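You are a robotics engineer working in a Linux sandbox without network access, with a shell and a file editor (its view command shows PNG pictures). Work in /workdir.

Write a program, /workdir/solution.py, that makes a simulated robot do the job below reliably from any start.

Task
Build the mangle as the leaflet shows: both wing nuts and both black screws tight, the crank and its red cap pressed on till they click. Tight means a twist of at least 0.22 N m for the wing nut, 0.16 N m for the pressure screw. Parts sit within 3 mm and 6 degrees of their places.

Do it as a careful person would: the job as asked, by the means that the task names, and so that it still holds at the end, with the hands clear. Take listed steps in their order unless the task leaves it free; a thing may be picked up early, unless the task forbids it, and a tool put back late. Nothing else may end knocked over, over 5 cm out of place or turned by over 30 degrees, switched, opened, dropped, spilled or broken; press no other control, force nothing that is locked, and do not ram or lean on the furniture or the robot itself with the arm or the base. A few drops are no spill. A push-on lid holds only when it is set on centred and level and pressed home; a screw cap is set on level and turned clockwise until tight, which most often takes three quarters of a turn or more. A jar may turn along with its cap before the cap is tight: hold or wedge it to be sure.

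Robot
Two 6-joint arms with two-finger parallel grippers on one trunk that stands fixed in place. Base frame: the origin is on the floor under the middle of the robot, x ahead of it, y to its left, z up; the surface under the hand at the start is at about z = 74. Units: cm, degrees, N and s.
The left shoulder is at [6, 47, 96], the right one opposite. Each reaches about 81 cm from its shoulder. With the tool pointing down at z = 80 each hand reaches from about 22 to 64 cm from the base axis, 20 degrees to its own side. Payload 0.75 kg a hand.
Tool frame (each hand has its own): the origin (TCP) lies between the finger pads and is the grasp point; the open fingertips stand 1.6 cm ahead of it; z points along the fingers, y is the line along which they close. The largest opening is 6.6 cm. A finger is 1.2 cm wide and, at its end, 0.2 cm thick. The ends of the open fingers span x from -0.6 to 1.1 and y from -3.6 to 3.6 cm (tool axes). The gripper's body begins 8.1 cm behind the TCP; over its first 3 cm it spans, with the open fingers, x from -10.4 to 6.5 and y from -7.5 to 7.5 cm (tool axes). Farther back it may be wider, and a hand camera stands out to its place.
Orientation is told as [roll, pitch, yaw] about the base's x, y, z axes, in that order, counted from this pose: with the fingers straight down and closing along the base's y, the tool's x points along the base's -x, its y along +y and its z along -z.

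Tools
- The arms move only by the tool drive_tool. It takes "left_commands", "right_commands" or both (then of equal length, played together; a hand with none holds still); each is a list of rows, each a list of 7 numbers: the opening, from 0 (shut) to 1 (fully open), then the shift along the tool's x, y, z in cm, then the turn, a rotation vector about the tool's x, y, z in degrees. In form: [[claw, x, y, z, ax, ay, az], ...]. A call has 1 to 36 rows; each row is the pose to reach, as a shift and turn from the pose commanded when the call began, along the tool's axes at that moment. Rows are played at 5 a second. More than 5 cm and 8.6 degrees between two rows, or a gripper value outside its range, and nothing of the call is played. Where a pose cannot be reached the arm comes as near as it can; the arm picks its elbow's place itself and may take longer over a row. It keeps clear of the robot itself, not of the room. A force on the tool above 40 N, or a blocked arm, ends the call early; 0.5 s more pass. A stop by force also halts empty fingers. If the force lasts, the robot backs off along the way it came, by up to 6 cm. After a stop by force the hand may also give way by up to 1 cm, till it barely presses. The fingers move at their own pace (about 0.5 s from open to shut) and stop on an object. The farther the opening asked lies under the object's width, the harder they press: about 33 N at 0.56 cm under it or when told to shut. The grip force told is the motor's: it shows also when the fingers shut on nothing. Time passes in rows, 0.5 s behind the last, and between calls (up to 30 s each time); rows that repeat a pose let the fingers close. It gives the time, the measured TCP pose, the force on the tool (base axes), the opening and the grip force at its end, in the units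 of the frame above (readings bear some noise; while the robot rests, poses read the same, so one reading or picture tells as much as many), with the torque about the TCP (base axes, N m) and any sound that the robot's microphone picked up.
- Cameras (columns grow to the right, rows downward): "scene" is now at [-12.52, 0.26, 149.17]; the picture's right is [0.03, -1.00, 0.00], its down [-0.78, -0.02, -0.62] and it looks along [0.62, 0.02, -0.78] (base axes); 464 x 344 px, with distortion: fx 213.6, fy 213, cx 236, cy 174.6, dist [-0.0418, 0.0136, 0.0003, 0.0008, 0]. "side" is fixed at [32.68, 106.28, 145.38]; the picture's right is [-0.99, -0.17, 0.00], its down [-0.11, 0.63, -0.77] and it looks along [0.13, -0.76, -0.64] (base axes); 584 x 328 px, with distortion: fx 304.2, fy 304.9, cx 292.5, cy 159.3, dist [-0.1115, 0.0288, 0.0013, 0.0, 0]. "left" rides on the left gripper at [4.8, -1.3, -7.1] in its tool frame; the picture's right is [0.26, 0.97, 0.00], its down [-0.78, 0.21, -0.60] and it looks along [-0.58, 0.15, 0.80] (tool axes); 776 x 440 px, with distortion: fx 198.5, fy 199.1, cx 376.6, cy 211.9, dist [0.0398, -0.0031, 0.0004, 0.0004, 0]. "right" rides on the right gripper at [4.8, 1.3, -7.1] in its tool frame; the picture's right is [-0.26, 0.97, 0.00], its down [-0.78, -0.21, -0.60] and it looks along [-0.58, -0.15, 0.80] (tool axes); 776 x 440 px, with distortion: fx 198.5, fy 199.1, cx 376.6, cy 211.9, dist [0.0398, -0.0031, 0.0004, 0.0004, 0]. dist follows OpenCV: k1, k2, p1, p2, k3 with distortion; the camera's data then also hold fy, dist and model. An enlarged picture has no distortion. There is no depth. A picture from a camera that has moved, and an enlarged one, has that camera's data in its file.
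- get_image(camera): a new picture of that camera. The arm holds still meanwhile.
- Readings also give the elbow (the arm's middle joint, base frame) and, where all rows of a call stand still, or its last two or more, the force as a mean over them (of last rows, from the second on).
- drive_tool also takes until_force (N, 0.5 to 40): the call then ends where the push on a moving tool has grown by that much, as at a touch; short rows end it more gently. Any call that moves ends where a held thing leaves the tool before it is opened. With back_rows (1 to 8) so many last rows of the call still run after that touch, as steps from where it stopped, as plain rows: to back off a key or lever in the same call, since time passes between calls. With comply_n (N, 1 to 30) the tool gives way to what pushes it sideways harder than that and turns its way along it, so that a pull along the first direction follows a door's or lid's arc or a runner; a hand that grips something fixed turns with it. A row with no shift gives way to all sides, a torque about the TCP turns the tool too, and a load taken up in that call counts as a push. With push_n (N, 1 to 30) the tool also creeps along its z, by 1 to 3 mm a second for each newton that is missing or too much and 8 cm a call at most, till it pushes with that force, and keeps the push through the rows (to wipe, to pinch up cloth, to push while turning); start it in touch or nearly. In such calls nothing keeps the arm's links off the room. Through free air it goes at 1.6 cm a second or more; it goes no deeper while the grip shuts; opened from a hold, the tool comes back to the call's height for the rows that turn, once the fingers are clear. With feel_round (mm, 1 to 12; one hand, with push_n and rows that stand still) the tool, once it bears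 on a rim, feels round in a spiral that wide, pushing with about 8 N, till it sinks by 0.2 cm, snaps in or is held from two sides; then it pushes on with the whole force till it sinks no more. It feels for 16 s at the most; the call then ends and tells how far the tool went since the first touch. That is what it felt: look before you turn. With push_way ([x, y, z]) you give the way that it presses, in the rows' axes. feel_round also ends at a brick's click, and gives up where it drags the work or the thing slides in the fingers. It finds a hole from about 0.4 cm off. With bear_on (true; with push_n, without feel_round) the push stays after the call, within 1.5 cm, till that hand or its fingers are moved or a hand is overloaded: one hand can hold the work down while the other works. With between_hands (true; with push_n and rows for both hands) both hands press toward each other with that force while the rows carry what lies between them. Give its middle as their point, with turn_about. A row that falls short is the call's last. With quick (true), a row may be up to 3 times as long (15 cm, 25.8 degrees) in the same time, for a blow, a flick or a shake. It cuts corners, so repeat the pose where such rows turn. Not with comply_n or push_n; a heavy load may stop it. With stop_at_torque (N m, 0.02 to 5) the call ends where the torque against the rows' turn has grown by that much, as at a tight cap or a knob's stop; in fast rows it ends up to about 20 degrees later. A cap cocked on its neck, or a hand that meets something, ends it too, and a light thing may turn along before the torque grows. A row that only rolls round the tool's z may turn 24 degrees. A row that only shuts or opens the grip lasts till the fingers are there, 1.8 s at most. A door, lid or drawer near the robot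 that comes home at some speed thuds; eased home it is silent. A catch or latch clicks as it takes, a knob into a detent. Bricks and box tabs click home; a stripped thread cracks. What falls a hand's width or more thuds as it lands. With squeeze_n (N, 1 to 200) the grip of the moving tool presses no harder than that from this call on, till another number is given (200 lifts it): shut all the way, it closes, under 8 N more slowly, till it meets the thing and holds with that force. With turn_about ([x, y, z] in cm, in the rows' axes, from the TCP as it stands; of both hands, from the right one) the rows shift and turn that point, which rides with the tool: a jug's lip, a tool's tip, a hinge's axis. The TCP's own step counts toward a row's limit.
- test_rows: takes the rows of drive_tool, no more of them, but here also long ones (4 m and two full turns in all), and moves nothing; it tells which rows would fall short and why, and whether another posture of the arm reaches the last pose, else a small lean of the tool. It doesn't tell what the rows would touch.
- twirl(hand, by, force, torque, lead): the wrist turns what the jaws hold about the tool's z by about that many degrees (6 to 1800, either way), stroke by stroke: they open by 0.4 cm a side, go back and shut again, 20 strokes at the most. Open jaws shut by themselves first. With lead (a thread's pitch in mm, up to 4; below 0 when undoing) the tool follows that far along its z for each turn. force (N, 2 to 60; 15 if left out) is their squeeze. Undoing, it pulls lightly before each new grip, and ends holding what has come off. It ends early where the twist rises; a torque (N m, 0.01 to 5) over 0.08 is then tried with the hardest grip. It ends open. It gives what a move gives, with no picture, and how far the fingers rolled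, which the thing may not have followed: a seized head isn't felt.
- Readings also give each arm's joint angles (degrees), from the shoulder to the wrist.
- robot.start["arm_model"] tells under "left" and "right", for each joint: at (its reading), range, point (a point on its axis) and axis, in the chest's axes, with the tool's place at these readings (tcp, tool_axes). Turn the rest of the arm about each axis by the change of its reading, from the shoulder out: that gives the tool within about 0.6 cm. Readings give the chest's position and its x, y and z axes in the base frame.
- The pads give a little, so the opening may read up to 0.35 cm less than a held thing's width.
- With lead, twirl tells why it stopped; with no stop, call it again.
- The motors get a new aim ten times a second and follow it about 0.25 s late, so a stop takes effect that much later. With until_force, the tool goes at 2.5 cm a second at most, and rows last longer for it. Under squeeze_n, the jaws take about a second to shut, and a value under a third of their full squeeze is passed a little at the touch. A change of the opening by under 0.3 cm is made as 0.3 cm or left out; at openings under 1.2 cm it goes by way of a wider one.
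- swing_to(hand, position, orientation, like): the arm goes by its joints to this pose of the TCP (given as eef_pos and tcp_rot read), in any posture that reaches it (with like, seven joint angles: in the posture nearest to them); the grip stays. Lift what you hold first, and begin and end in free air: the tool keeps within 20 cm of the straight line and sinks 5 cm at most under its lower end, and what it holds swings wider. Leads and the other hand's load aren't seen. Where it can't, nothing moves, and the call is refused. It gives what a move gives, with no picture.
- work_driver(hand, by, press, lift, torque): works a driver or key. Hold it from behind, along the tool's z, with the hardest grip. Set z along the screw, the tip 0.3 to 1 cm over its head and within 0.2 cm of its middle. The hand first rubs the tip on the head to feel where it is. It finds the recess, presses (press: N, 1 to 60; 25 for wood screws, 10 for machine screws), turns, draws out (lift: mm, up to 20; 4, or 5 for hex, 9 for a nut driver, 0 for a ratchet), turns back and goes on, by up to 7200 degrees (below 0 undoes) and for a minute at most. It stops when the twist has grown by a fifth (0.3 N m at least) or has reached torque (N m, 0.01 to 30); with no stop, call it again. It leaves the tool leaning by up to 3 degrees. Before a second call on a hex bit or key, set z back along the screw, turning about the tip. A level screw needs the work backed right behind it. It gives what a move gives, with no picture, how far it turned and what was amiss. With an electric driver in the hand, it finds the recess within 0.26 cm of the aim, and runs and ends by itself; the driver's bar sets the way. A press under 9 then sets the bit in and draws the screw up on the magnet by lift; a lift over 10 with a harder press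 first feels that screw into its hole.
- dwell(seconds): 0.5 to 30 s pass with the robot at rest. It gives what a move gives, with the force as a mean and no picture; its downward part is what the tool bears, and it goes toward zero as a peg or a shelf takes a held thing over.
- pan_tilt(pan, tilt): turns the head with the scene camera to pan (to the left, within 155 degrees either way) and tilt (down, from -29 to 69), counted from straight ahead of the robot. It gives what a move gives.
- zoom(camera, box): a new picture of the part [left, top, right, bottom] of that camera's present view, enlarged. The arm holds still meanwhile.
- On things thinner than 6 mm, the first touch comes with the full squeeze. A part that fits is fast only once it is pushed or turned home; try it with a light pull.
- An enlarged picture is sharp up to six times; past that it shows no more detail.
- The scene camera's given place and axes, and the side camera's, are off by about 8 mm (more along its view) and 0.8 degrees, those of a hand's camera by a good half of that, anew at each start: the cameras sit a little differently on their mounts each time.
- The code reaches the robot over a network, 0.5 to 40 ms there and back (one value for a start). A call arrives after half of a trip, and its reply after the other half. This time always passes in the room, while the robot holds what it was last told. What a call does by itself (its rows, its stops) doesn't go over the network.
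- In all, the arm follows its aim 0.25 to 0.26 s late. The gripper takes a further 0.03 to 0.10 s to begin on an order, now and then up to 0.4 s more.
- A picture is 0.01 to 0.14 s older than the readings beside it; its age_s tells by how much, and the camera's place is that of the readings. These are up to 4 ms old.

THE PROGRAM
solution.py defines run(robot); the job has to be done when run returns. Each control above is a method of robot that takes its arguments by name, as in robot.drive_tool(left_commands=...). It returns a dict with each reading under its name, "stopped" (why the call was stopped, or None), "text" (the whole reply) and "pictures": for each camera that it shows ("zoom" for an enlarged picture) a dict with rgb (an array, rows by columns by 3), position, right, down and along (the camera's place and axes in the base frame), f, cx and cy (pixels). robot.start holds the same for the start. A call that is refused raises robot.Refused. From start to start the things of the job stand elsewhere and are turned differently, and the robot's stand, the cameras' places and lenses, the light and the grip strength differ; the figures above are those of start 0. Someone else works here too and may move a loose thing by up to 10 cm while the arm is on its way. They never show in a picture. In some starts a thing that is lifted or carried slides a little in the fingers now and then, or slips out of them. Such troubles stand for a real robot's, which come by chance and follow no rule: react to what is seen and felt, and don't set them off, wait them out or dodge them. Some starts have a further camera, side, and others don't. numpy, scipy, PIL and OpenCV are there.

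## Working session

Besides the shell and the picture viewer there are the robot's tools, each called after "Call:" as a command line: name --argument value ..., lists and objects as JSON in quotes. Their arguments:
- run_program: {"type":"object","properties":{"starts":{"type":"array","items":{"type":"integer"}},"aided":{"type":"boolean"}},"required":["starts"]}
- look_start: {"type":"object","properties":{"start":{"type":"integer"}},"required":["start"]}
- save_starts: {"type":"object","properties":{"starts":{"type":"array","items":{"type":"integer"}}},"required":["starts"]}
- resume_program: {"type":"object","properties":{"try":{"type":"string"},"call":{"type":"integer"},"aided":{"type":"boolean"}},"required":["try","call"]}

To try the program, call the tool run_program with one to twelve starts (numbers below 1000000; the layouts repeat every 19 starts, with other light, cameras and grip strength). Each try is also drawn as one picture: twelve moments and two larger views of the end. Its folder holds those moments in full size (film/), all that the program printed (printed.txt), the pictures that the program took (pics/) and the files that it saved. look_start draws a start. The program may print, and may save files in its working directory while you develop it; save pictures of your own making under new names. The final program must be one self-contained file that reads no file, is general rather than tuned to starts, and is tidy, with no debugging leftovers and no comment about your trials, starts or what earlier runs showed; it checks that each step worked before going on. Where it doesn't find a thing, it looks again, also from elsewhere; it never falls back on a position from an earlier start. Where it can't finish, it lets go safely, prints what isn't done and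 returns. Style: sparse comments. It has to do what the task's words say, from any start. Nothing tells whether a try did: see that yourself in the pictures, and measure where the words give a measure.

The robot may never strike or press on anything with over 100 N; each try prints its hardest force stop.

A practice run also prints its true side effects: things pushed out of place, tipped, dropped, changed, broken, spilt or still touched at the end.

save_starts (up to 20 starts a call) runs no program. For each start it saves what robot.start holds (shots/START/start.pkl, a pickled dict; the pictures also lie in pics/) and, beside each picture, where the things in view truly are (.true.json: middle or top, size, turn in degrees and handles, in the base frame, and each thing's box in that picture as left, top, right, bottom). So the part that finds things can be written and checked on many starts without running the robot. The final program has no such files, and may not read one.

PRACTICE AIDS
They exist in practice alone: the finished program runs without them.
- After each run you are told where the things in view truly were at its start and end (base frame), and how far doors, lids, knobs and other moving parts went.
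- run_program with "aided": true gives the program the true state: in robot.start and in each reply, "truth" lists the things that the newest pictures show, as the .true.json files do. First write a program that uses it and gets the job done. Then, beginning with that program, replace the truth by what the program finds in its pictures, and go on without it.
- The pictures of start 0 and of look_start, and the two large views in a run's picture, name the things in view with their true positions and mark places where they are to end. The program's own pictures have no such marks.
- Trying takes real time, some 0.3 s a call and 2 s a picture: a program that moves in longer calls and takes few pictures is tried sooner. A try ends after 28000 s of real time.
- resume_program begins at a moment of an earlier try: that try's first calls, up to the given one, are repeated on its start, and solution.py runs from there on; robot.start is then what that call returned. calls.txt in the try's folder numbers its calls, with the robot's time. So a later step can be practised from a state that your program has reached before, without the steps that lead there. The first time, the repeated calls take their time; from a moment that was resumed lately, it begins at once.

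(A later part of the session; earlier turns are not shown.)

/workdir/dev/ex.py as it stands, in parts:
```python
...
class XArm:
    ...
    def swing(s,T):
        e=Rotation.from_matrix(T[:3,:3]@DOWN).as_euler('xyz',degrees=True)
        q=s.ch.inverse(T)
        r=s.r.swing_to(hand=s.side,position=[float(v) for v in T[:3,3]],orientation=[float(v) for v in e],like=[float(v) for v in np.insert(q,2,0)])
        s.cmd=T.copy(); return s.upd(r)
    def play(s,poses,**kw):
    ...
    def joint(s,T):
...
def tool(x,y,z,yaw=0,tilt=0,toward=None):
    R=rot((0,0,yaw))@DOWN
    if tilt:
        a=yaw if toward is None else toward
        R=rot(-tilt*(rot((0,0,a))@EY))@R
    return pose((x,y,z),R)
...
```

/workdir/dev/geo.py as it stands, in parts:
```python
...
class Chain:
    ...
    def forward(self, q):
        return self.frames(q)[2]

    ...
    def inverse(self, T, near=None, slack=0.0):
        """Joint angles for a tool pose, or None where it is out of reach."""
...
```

View /workdir/pics/a.png

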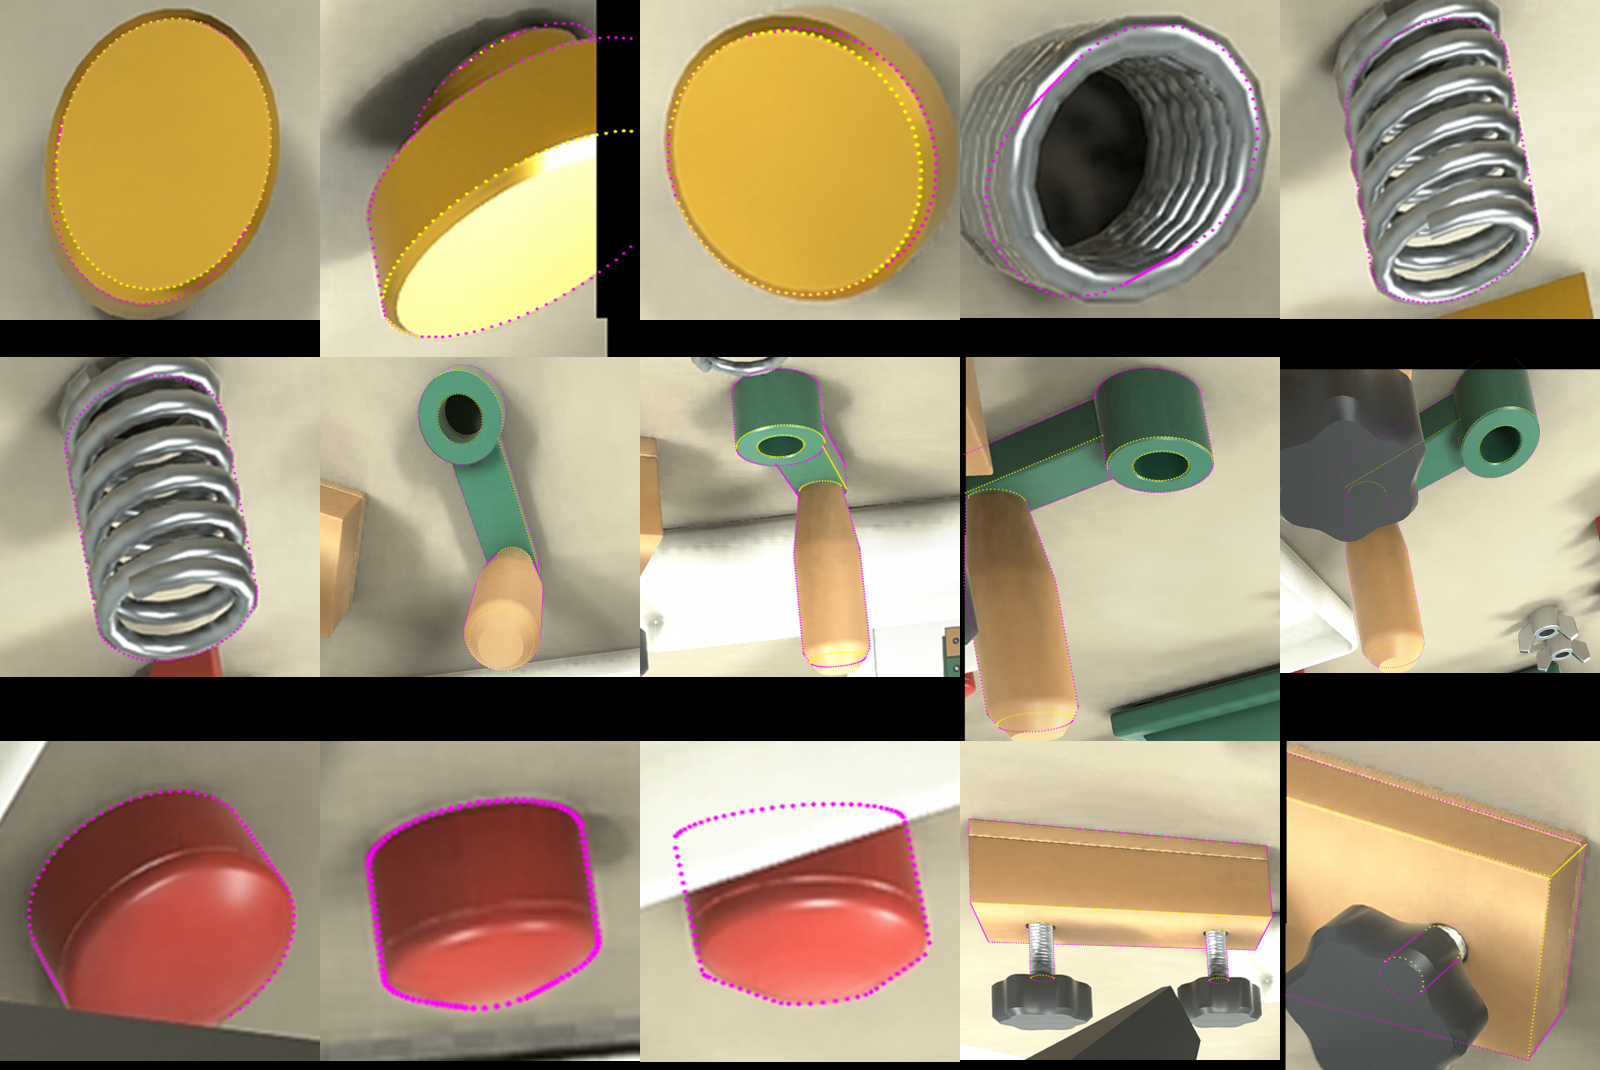

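```bash
cd /workdir/dev && sed -i 's/v=View(S\[x\[.k.\]\])/v=View(S[x["k"]],(0,-.15))/' t7.py && python3 t7.py 2>&1 | grep -v '^left[0-9]' | head -50; cat ../runs/007_start3/solution.py | head -50
```

```text
[-0.01 -0.01 -0.01  0.    0.    0.    0.01  0.09]
[-0. -0. -0.  0.  0.  0.  0.  0.]
left off [0.06 0.05 0.07 0.14 0.14 0.1 ] [0.18 0.16 0.26 0.33 0.27 0.18]
left +flex [0.07 0.06 0.07 0.13 0.13 0.14] [0.18 0.16 0.26 0.33 0.28 0.19]
[[ 0.12  0.05  0.3  -0.76  1.4  -0.6 ]
 [-0.    0.02 -0.05 -0.14  0.03 -0.  ]
 [ 0.   -0.01 -0.03  0.01 -0.1   0.6 ]
 [-0.18 -0.53  0.18 -0.3   0.02  0.31]]
left +lash [0.07 0.06 0.07 0.13 0.12 0.14] [0.18 0.16 0.26 0.33 0.27 0.19]
left +lag [0.07 0.05 0.07 0.13 0.12 0.14] [0.18 0.16 0.26 0.33 0.27 0.19]
[[ 0.11  0.02  0.14 -0.76  1.4  -0.61]
 [-0.    0.02 -0.04 -0.29  0.05  0.  ]
 [ 0.   -0.01 -0.03  0.01 -0.1   0.61]
 [-0.18 -0.53  0.18 -0.31  0.01  0.3 ]
 [-0.    0.02  0.14  0.06 -0.01  0.  ]
 [ 0.03  0.02  0.03  0.06  0.01 -0.  ]]
left +sin [0.08 0.06 0.07 0.14 0.13 0.13] [0.17 0.16 0.24 0.34 0.28 0.19]
[-0.18 -0.02 -0.01  0.01  0.02  0.04  0.12  0.15]
[-0.18 -0.02 -0.02  0.    0.    0.    0.    0.01]
right off [0.21 0.18 0.13 0.33 0.18 0.33] [0.85 0.36 0.4  0.56 0.42 0.76]
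right +flex [0.21 0.17 0.14 0.3  0.23 0.31] [0.85 0.36 0.41 0.55 0.42 0.75]
[[-0.37 -0.02  0.43  0.58  2.07 -1.72]
 [-0.    0.02  0.08 -0.42  0.08  0.  ]
 [-0.1   0.05  0.09  0.15  0.03 -1.72]
 [ 0.33 -0.82 -0.49 -0.3  -0.59 -0.18]]
right +lash [0.22 0.18 0.13 0.33 0.24 0.32] [0.85 0.36 0.41 0.55 0.42 0.75]
right +lag [0.21 0.18 0.13 0.32 0.24 0.34] [0.85 0.36 0.41 0.55 0.43 0.75]
[[-0.35  0.07  0.2   0.57  2.12 -1.7 ]
 [-0.    0.01  0.07  0.02  0.05 -0.  ]
 [-0.1   0.05  0.13  0.12  0.03 -1.7 ]
 [ 0.34 -0.83 -0.64 -0.36 -0.67 -0.19]
 [ 0.    0.07  0.2  -0.1   0.04  0.  ]
 [-0.03 -0.05  0.06  0.    0.01 -0.12]]
right +sin [0.15 0.17 0.12 0.33 0.22 0.31] [0.85 0.34 0.4  0.54 0.44 0.77]
import sys; sys.path.insert(0,'/workdir/dev')
from ex import *
def run(robot):
    L=XArm(robot,'left'); R=XArm(robot,'right'); S=Shots(robot)
    fr=[t for t in robot.start['truth'] if t['name']=='mangle frame'][0]
    F=flat(*fr['centre'][:2],74,fr['yaw']); rng=np.random.default_rng(1)
    L.swing(tool(30,40,105,0)); R.swing(tool(25,-45,105,0))
    for A in (L,R):
        for g in (0,.15,.35,.6,1):
            A.grip=g; A.play([A.cmd]*4); S.take(A.side,f'{A.side}_g{g}',arm=A); S.take(A.side,f'{A.side}_gz{g}',[200,70,580,290],arm=A)
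    for A,n in ((L,45),(R,25)):
        k=0
        while k<n:
            p=np.r_[rng.uniform(25,62),rng.uniform(-5,50) if A is L else rng.uniform(-25,15),rng.uniform(84,110)]
            T=tool(*p,rng.uniform(-130,130),rng.choice([0,0,15,30]),rng.uniform(-60,60))
            loc=apply(inv(F),p)
            if abs(loc[0])<26 and abs(loc[1])<22 and p[2]<99: continue
            if p[0]>58 and p[2]<104: continue
            if A.ch.inverse(T,slack=1) is None or A.ch.inverse(pose(np.r_[p[:2],104],T[:3,:3]),slack=.5) is None: continue
            cam=apply(T,[4.8,0,-7.1]); al=T[:3,:3]@np.array([-.58,0,.8])
            if angle(apply(F,(0,0,8))-cam,al)>(38 if A is L else 50): continue
            k+=1
            A.line(pose(np.r_[A.cmd[:2,3],104],A.cmd[:3,:3])) if A.cmd[2,3]<103 else 0
            A.joint(pose(np.r_[p[:2],104],T[:3,:3])); A.line(T); A.play([T])
            S.take(A.side,f'{A.side}{k}',arm=A)
            if k%5==0:
                for j in range(3):
                    A.line(A.cmd@shift(*rng.uniform(-1,1,2),rng.uniform(-1,0))@turn(*rng.uniform(-2,2,3))); S.take(A.side,f'{A.side}{k}_{j}',arm=A)
                S.take(A.side,f'{A.side}{k}_z',[200,70,580,290],arm=A)
        A.line(pose(np.r_[A.cmd[:2,3],104],A.cmd[:3,:3])); A.joint(tool(25,45 if A is L else -45,105))
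    S.save(); pickle.dump({k:v for k,v in robot.start.items() if k!='pictures'},open('start.pkl','wb'))
```

```bash
cd /workdir && cat > solution.py <<'EOF'
import sys; sys.path.insert(0,'/workdir/dev')
from ex import *
def run(robot):
    t0=time.time()
    L=XArm(robot,'left'); R=XArm(robot,'right')
    R.swing(tool(25,-55,108,0))
    T=tool(44,12,99,-25); L.swing(T); q0=L.ch.inverse(T)
    def go(qs): L.play([L.ch.forward(q) for q in qs]); return L.ch.inverse(L.T,L.q)-q0
    d=np.array([1.5,3,3,1.5,2,2])*np.array([1,1,-1,1,1,1])
    for name,seq in (('one',[-1,-1,0]),('four',[-1,-1,-.6,-.35,-.15,0]),('slow',[-1,-1,-.7,-.5,-.35,-.25,-.18,-.12,-.07,-.03,0]),('hold',[-1,-1,0,0,0,0]),('dither',[-1,.6,-.45,.35,-.28,.22,-.16,.1,0])):
        Q=np.array([go([q0+d*s for s in seq]) for i in range(7)]); print(name,Q.mean(0),Q.std(0))
    log=[]; rng=np.random.default_rng(0); q=L.ch.inverse(L.cmd)
    for i in range(50):
        while 1:
            az=rng.uniform(-60,20); r=rng.uniform(30,66); T=tool(6+r*math.cos(az/57.3),47+r*math.sin(az/57.3),rng.uniform(99,104),az+rng.uniform(-100,100),rng.choice([0,0,20,40]),az)
            if L.ch.inverse(T,slack=.5) is not None and T[0,3]<56 and T[1,3]>-8: break
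        for k in range(2):
            qa=L.ch.inverse(L.T,L.q); L.joint(T); log.append((qa,L.ch.inverse(T),L.ch.inverse(L.T,L.q),L.F))
            T=L.ch.forward(L.ch.inverse(T)+rng.uniform(1.5,3,6)*rng.choice([-1,1],6)*[1,1,1,1,1,1])
            if L.ch.inverse(T,slack=.1) is None or T[2,3]<97: break
    pickle.dump(log,open('lag.pkl','wb')); print(time.time()-t0)
EOF
```

```text
(no output)
```

Call:
run_program --starts '[2,4]'

```text
start 2: the program ran to its end; ended at 252 s after 133 calls; force stops 0; side effects: none; picture: runs/014_start2/film.png
truly, at the start (base frame, cm): mangle frame middle [54.2, 19.7, 83.8], turned -95.0 degrees; drip pan middle [58.3, -17.4, 75.0], turned -108.0 degrees; drive roller middle [51.4, 39.5, 76.8], turned -87.0 degrees; pressure roller middle [49.5, 47.0, 76.8], turned -87.0 degrees; top bar middle [34.8, 21.9, 75.3], turned -94.0 degrees; brass bearing middle [33.0, 2.3, 75.1], turned -70.0 degrees; sliding bearing middle [40.5, 4.4, 75.7], turned -73.0 degrees; coil spring middle [46.2, -8.6, 75.4], turned -117.0 degrees; spring button middle [35.5, -10.3, 74.7], turned -107.0 degrees; feed board middle [50.1, 56.7, 74.5], turned 3.0 degrees; brass bearing middle [33.7, -4.3, 75.1], turned -116.0 degrees; sliding bearing middle [40.4, -3.9, 75.7], turned -87.0 degrees; coil spring middle [29.9, -16.8, 75.4], turned -74.0 degrees; spring button middle [30.9, -11.5, 74.7], turned -112.0 degrees; feed board middle [54.0, 67.3, 74.5], turned -12.0 degrees; wing nut middle [48.6, 2.3, 75.0], turned -22.0 degrees
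truly, at the end (base frame, cm): mangle frame middle [54.2, 19.7, 83.8], turned -95.0 degrees; drip pan middle [58.3, -17.4, 75.0], turned -108.0 degrees; drive roller middle [51.4, 39.5, 76.8], turned -87.0 degrees; pressure roller middle [49.5, 47.0, 76.8], turned -87.0 degrees; top bar middle [34.8, 21.9, 75.3], turned -94.0 degrees; brass bearing middle [33.0, 2.3, 75.1], turned -70.0 degrees; sliding bearing middle [40.5, 4.4, 75.7], turned -73.0 degrees; coil spring middle [46.2, -8.6, 75.4], turned -117.0 degrees; spring button middle [35.5, -10.3, 74.7], turned -107.0 degrees; feed board middle [50.1, 56.7, 74.5], turned 3.0 degrees; brass bearing middle [33.7, -4.3, 75.1], turned -116.0 degrees; sliding bearing middle [40.4, -3.9, 75.7], turned -87.0 degrees; coil spring middle [29.9, -16.8, 75.4], turned -74.0 degrees; spring button middle [30.9, -11.5, 74.7], turned -112.0 degrees; feed board middle [54.0, 67.3, 74.5], turned -12.0 degrees; wing nut middle [48.6, 2.3, 75.0], turned -22.0 degrees
one [-0.22  0.22  1.6  -0.14 -0.58 -0.41] [0.06 0.21 0.49 0.09 0.34 0.14]
four [-0.23  0.42  1.06 -0.21 -0.22 -0.34] [0.07 0.13 0.25 0.11 0.09 0.18]
slow [-0.24  0.36  1.12 -0.24 -0.24 -0.22] [0.04 0.08 0.11 0.05 0.08 0.15]
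hold [-0.04  0.71  0.68 -0.16 -0.09 -0.28] [0.06 0.19 0.35 0.08 0.23 0.19]
dither [-0.02  1.01  0.57  0.03  0.01 -0.04] [0.1  0.24 0.32 0.05 0.23 0.08]
122.64609861373901

start 4: the program ran to its end; ended at 252 s after 133 calls; force stops 0; side effects: none; picture: runs/014_start4/film.png
truly, at the start (base frame, cm): mangle frame middle [54.4, 21.8, 83.8], turned -94.0 degrees; drip pan middle [64.5, -14.8, 75.0], turned -90.0 degrees; drive roller middle [53.2, 40.0, 76.8], turned -95.0 degrees; pressure roller middle [52.3, 47.7, 76.8], turned -95.0 degrees; top bar middle [36.6, 20.3, 75.3], turned -84.0 degrees; brass bearing middle [32.1, 2.5, 75.1], turned -102.0 degrees; sliding bearing middle [37.9, 3.7, 75.7], turned -82.0 degrees; coil spring middle [44.6, -7.9, 75.4], turned -87.0 degrees; spring button middle [34.3, -8.2, 74.7], turned -63.0 degrees; feed board middle [47.1, 56.3, 74.5], turned -3.0 degrees; brass bearing middle [32.7, -2.7, 75.1], turned -77.0 degrees; sliding bearing middle [39.5, -1.2, 75.7], turned -90.0 degrees; coil spring middle [40.1, -13.5, 75.4], turned -98.0 degrees; spring button middle [35.7, -12.8, 74.7], turned -68.0 degrees; feed board middle [47.9, 67.3, 74.5], turned 11.0 degrees; wing nut middle [48.8, 0.0, 75.0], turned -18.0 degrees
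truly, at the end (base frame, cm): mangle frame middle [54.4, 21.8, 83.8], turned -94.0 degrees; drip pan middle [64.5, -14.8, 75.0], turned -90.0 degrees; drive roller middle [53.2, 40.0, 76.8], turned -95.0 degrees; pressure roller middle [52.3, 47.7, 76.8], turned -95.0 degrees; top bar middle [36.6, 20.3, 75.3], turned -84.0 degrees; brass bearing middle [32.1, 2.5, 75.1], turned -102.0 degrees; sliding bearing middle [37.9, 3.7, 75.7], turned -82.0 degrees; coil spring middle [44.6, -7.9, 75.4], turned -87.0 degrees; spring button middle [34.3, -8.2, 74.7], turned -63.0 degrees; feed board middle [47.1, 56.3, 74.5], turned -3.0 degrees; brass bearing middle [32.7, -2.7, 75.1], turned -77.0 degrees; sliding bearing middle [39.5, -1.2, 75.7], turned -90.0 degrees; coil spring middle [40.1, -13.5, 75.4], turned -98.0 degrees; spring button middle [35.7, -12.8, 74.7], turned -68.0 degrees; feed board middle [47.9, 67.3, 74.5], turned 11.0 degrees; wing nut middle [48.8, 0.0, 75.0], turned -18.0 degrees
one [-0.32  0.25  1.45 -0.12 -0.33 -0.55] [0.1  0.21 0.24 0.11 0.17 0.12]
four [-0.29  0.49  1.1  -0.24 -0.09 -0.35] [0.03 0.2  0.33 0.1  0.22 0.17]
slow [-0.31  0.43  1.17 -0.12 -0.2  -0.26] [0.03 0.21 0.32 0.14 0.22 0.14]
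hold [-0.26  0.59  0.92 -0.04 -0.01 -0.38] [0.11 0.24 0.37 0.1  0.19 0.17]
dither [-0.06  0.79  0.88  0.06 -0.1  -0.03] [0.09 0.19 0.32 0.11 0.21 0.15]
121.60396361351013
```

```bash
cd /workdir; ls -la . dev runs pics | head -150; wc -l dev/*.py
```

```text
.:
total 36
drwxr-xr-x  7 agent agent 4096 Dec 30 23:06 .
drwxr-xr-x 22 root  root  4096 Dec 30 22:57 ..
drwxr-xr-x  3 agent agent 4096 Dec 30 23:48 dev
drwxr-xr-x  2 agent agent 4096 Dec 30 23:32 pics
drwxr-xr-x 25 agent agent 4096 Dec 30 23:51 runs
drwxr-xr-x 21 agent agent 4096 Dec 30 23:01 shots
-rw-r--r--  1 agent agent 1426 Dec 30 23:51 solution.py
drwxr-xr-x  3 agent agent 4096 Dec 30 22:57 start0

dev:
total 288
drwxr-xr-x 3 agent agent   4096 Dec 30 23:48 .
drwxr-xr-x 7 agent agent   4096 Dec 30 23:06 ..
drwxr-xr-x 2 agent agent   4096 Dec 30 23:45 __pycache__
-rw-r--r-- 1 agent agent 121627 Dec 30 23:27 cal3.pkl
-rw-r--r-- 1 agent agent    786 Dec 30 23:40 cam8.pkl
-rw-r--r-- 1 agent agent   5121 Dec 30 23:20 ex.py
-rw-r--r-- 1 agent agent  22933 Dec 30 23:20 fr3.pkl
-rw-r--r-- 1 agent agent    877 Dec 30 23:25 frameP.pkl
-rw-r--r-- 1 agent agent   5456 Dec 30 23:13 geo.py
-rw-r--r-- 1 agent agent   2674 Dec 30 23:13 manual.py
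-rw-r--r-- 1 agent agent    670 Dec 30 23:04 mosaic.py
-rw-r--r-- 1 agent agent   4854 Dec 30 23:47 pfit.py
-rw-r--r-- 1 agent agent    644 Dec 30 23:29 plot.py
-rw-r--r-- 1 agent agent   2643 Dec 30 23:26 shapes.py
-rw-r--r-- 1 agent agent    955 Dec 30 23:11 sheet.py
-rw-r--r-- 1 agent agent   1129 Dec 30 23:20 t1.py
-rw-r--r-- 1 agent agent   2458 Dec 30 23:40 t10.py
-rw-r--r-- 1 agent agent   2091 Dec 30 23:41 t11.py
-rw-r--r-- 1 agent agent   4433 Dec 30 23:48 t12.py
-rw-r--r-- 1 agent agent   1516 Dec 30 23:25 t2.py
-rw-r--r-- 1 agent agent   3367 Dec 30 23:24 t3.py
-rw-r--r-- 1 agent agent    668 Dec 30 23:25 t4.py
-rw-r--r-- 1 agent agent    671 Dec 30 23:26 t5.py
-rw-r--r-- 1 agent agent   1499 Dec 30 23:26 t6.py
-rw-r--r-- 1 agent agent   2384 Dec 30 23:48 t7.py
-rw-r--r-- 1 agent agent    643 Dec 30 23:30 t8.py
-rw-r--r-- 1 agent agent    643 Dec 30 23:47 t9.py
-rw-r--r-- 1 agent agent   1064 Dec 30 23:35 truth.py
-rw-r--r-- 1 agent agent  21442 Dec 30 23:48 vis.py

pics:
total 13300
drwxr-xr-x 2 agent agent    4096 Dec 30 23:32 .
drwxr-xr-x 7 agent agent    4096 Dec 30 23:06 ..
-rw-r--r-- 1 agent agent 1767952 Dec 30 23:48 a.png
-rw-r--r-- 1 agent agent  383240 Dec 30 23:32 b.png
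-rw-r--r-- 1 agent agent 1726235 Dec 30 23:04 l1.png
-rw-r--r-- 1 agent agent 1863369 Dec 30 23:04 l2.png
-rw-r--r-- 1 agent agent 1622827 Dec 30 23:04 l3.png
-rw-r--r-- 1 agent agent 2042061 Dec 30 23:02 lay.png
-rw-r--r-- 1 agent agent 3549542 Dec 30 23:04 mos.png
-rw-r--r-- 1 agent agent  642877 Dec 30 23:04 mos_s.png

runs:
total 100
drwxr-xr-x 25 agent agent 4096 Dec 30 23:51 .
drwxr-xr-x  7 agent agent 4096 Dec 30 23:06 ..
drwxr-xr-x  4 agent agent 4096 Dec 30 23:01 002_start0
drwxr-xr-x  4 agent agent 4096 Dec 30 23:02 003_start0
drwxr-xr-x  4 agent agent 4096 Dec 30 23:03 004_start0
drwxr-xr-x  4 agent agent 4096 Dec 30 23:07 005_start0
drwxr-xr-x  4 agent agent 4096 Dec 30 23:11 006_start0
drwxr-xr-x  4 agent agent 4096 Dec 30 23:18 007_start0
drwxr-xr-x  4 agent agent 4096 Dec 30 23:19 007_start3
drwxr-xr-x  4 agent agent 4096 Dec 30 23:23 008_start3
drwxr-xr-x  4 agent agent 4096 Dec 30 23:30 009_start3
drwxr-xr-x  4 agent agent 4096 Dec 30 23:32 010_start3
drwxr-xr-x  4 agent agent 4096 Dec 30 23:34 011_start3
drwxr-xr-x  4 agent agent 4096 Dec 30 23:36 012_start3
drwxr-xr-x  4 agent agent 4096 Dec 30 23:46 013_start0
drwxr-xr-x  4 agent agent 4096 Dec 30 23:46 013_start1
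drwxr-xr-x  4 agent agent 4096 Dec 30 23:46 013_start11
drwxr-xr-x  4 agent agent 4096 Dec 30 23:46 013_start12
drwxr-xr-x  4 agent agent 4096 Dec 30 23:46 013_start15
drwxr-xr-x  4 agent agent 4096 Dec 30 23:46 013_start17
drwxr-xr-x  4 agent agent 4096 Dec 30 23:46 013_start5
drwxr-xr-x  4 agent agent 4096 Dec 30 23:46 013_start7
drwxr-xr-x  4 agent agent 4096 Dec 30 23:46 013_start9
drwxr-xr-x  4 agent agent 4096 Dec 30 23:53 014_start2
drwxr-xr-x  4 agent agent 4096 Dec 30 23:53 014_start4
   87 dev/ex.py
  160 dev/geo.py
   18 dev/manual.py
   17 dev/mosaic.py
   73 dev/pfit.py
    8 dev/plot.py
   52 dev/shapes.py
   18 dev/sheet.py
   22 dev/t1.py
   34 dev/t10.py
   32 dev/t11.py
   55 dev/t12.py
   16 dev/t2.py
   58 dev/t3.py
    9 dev/t4.py
   13 dev/t5.py
   24 dev/t6.py
   38 dev/t7.py
   10 dev/t8.py
   11 dev/t9.py
   21 dev/truth.py
  428 dev/vis.py
 1204 total
```

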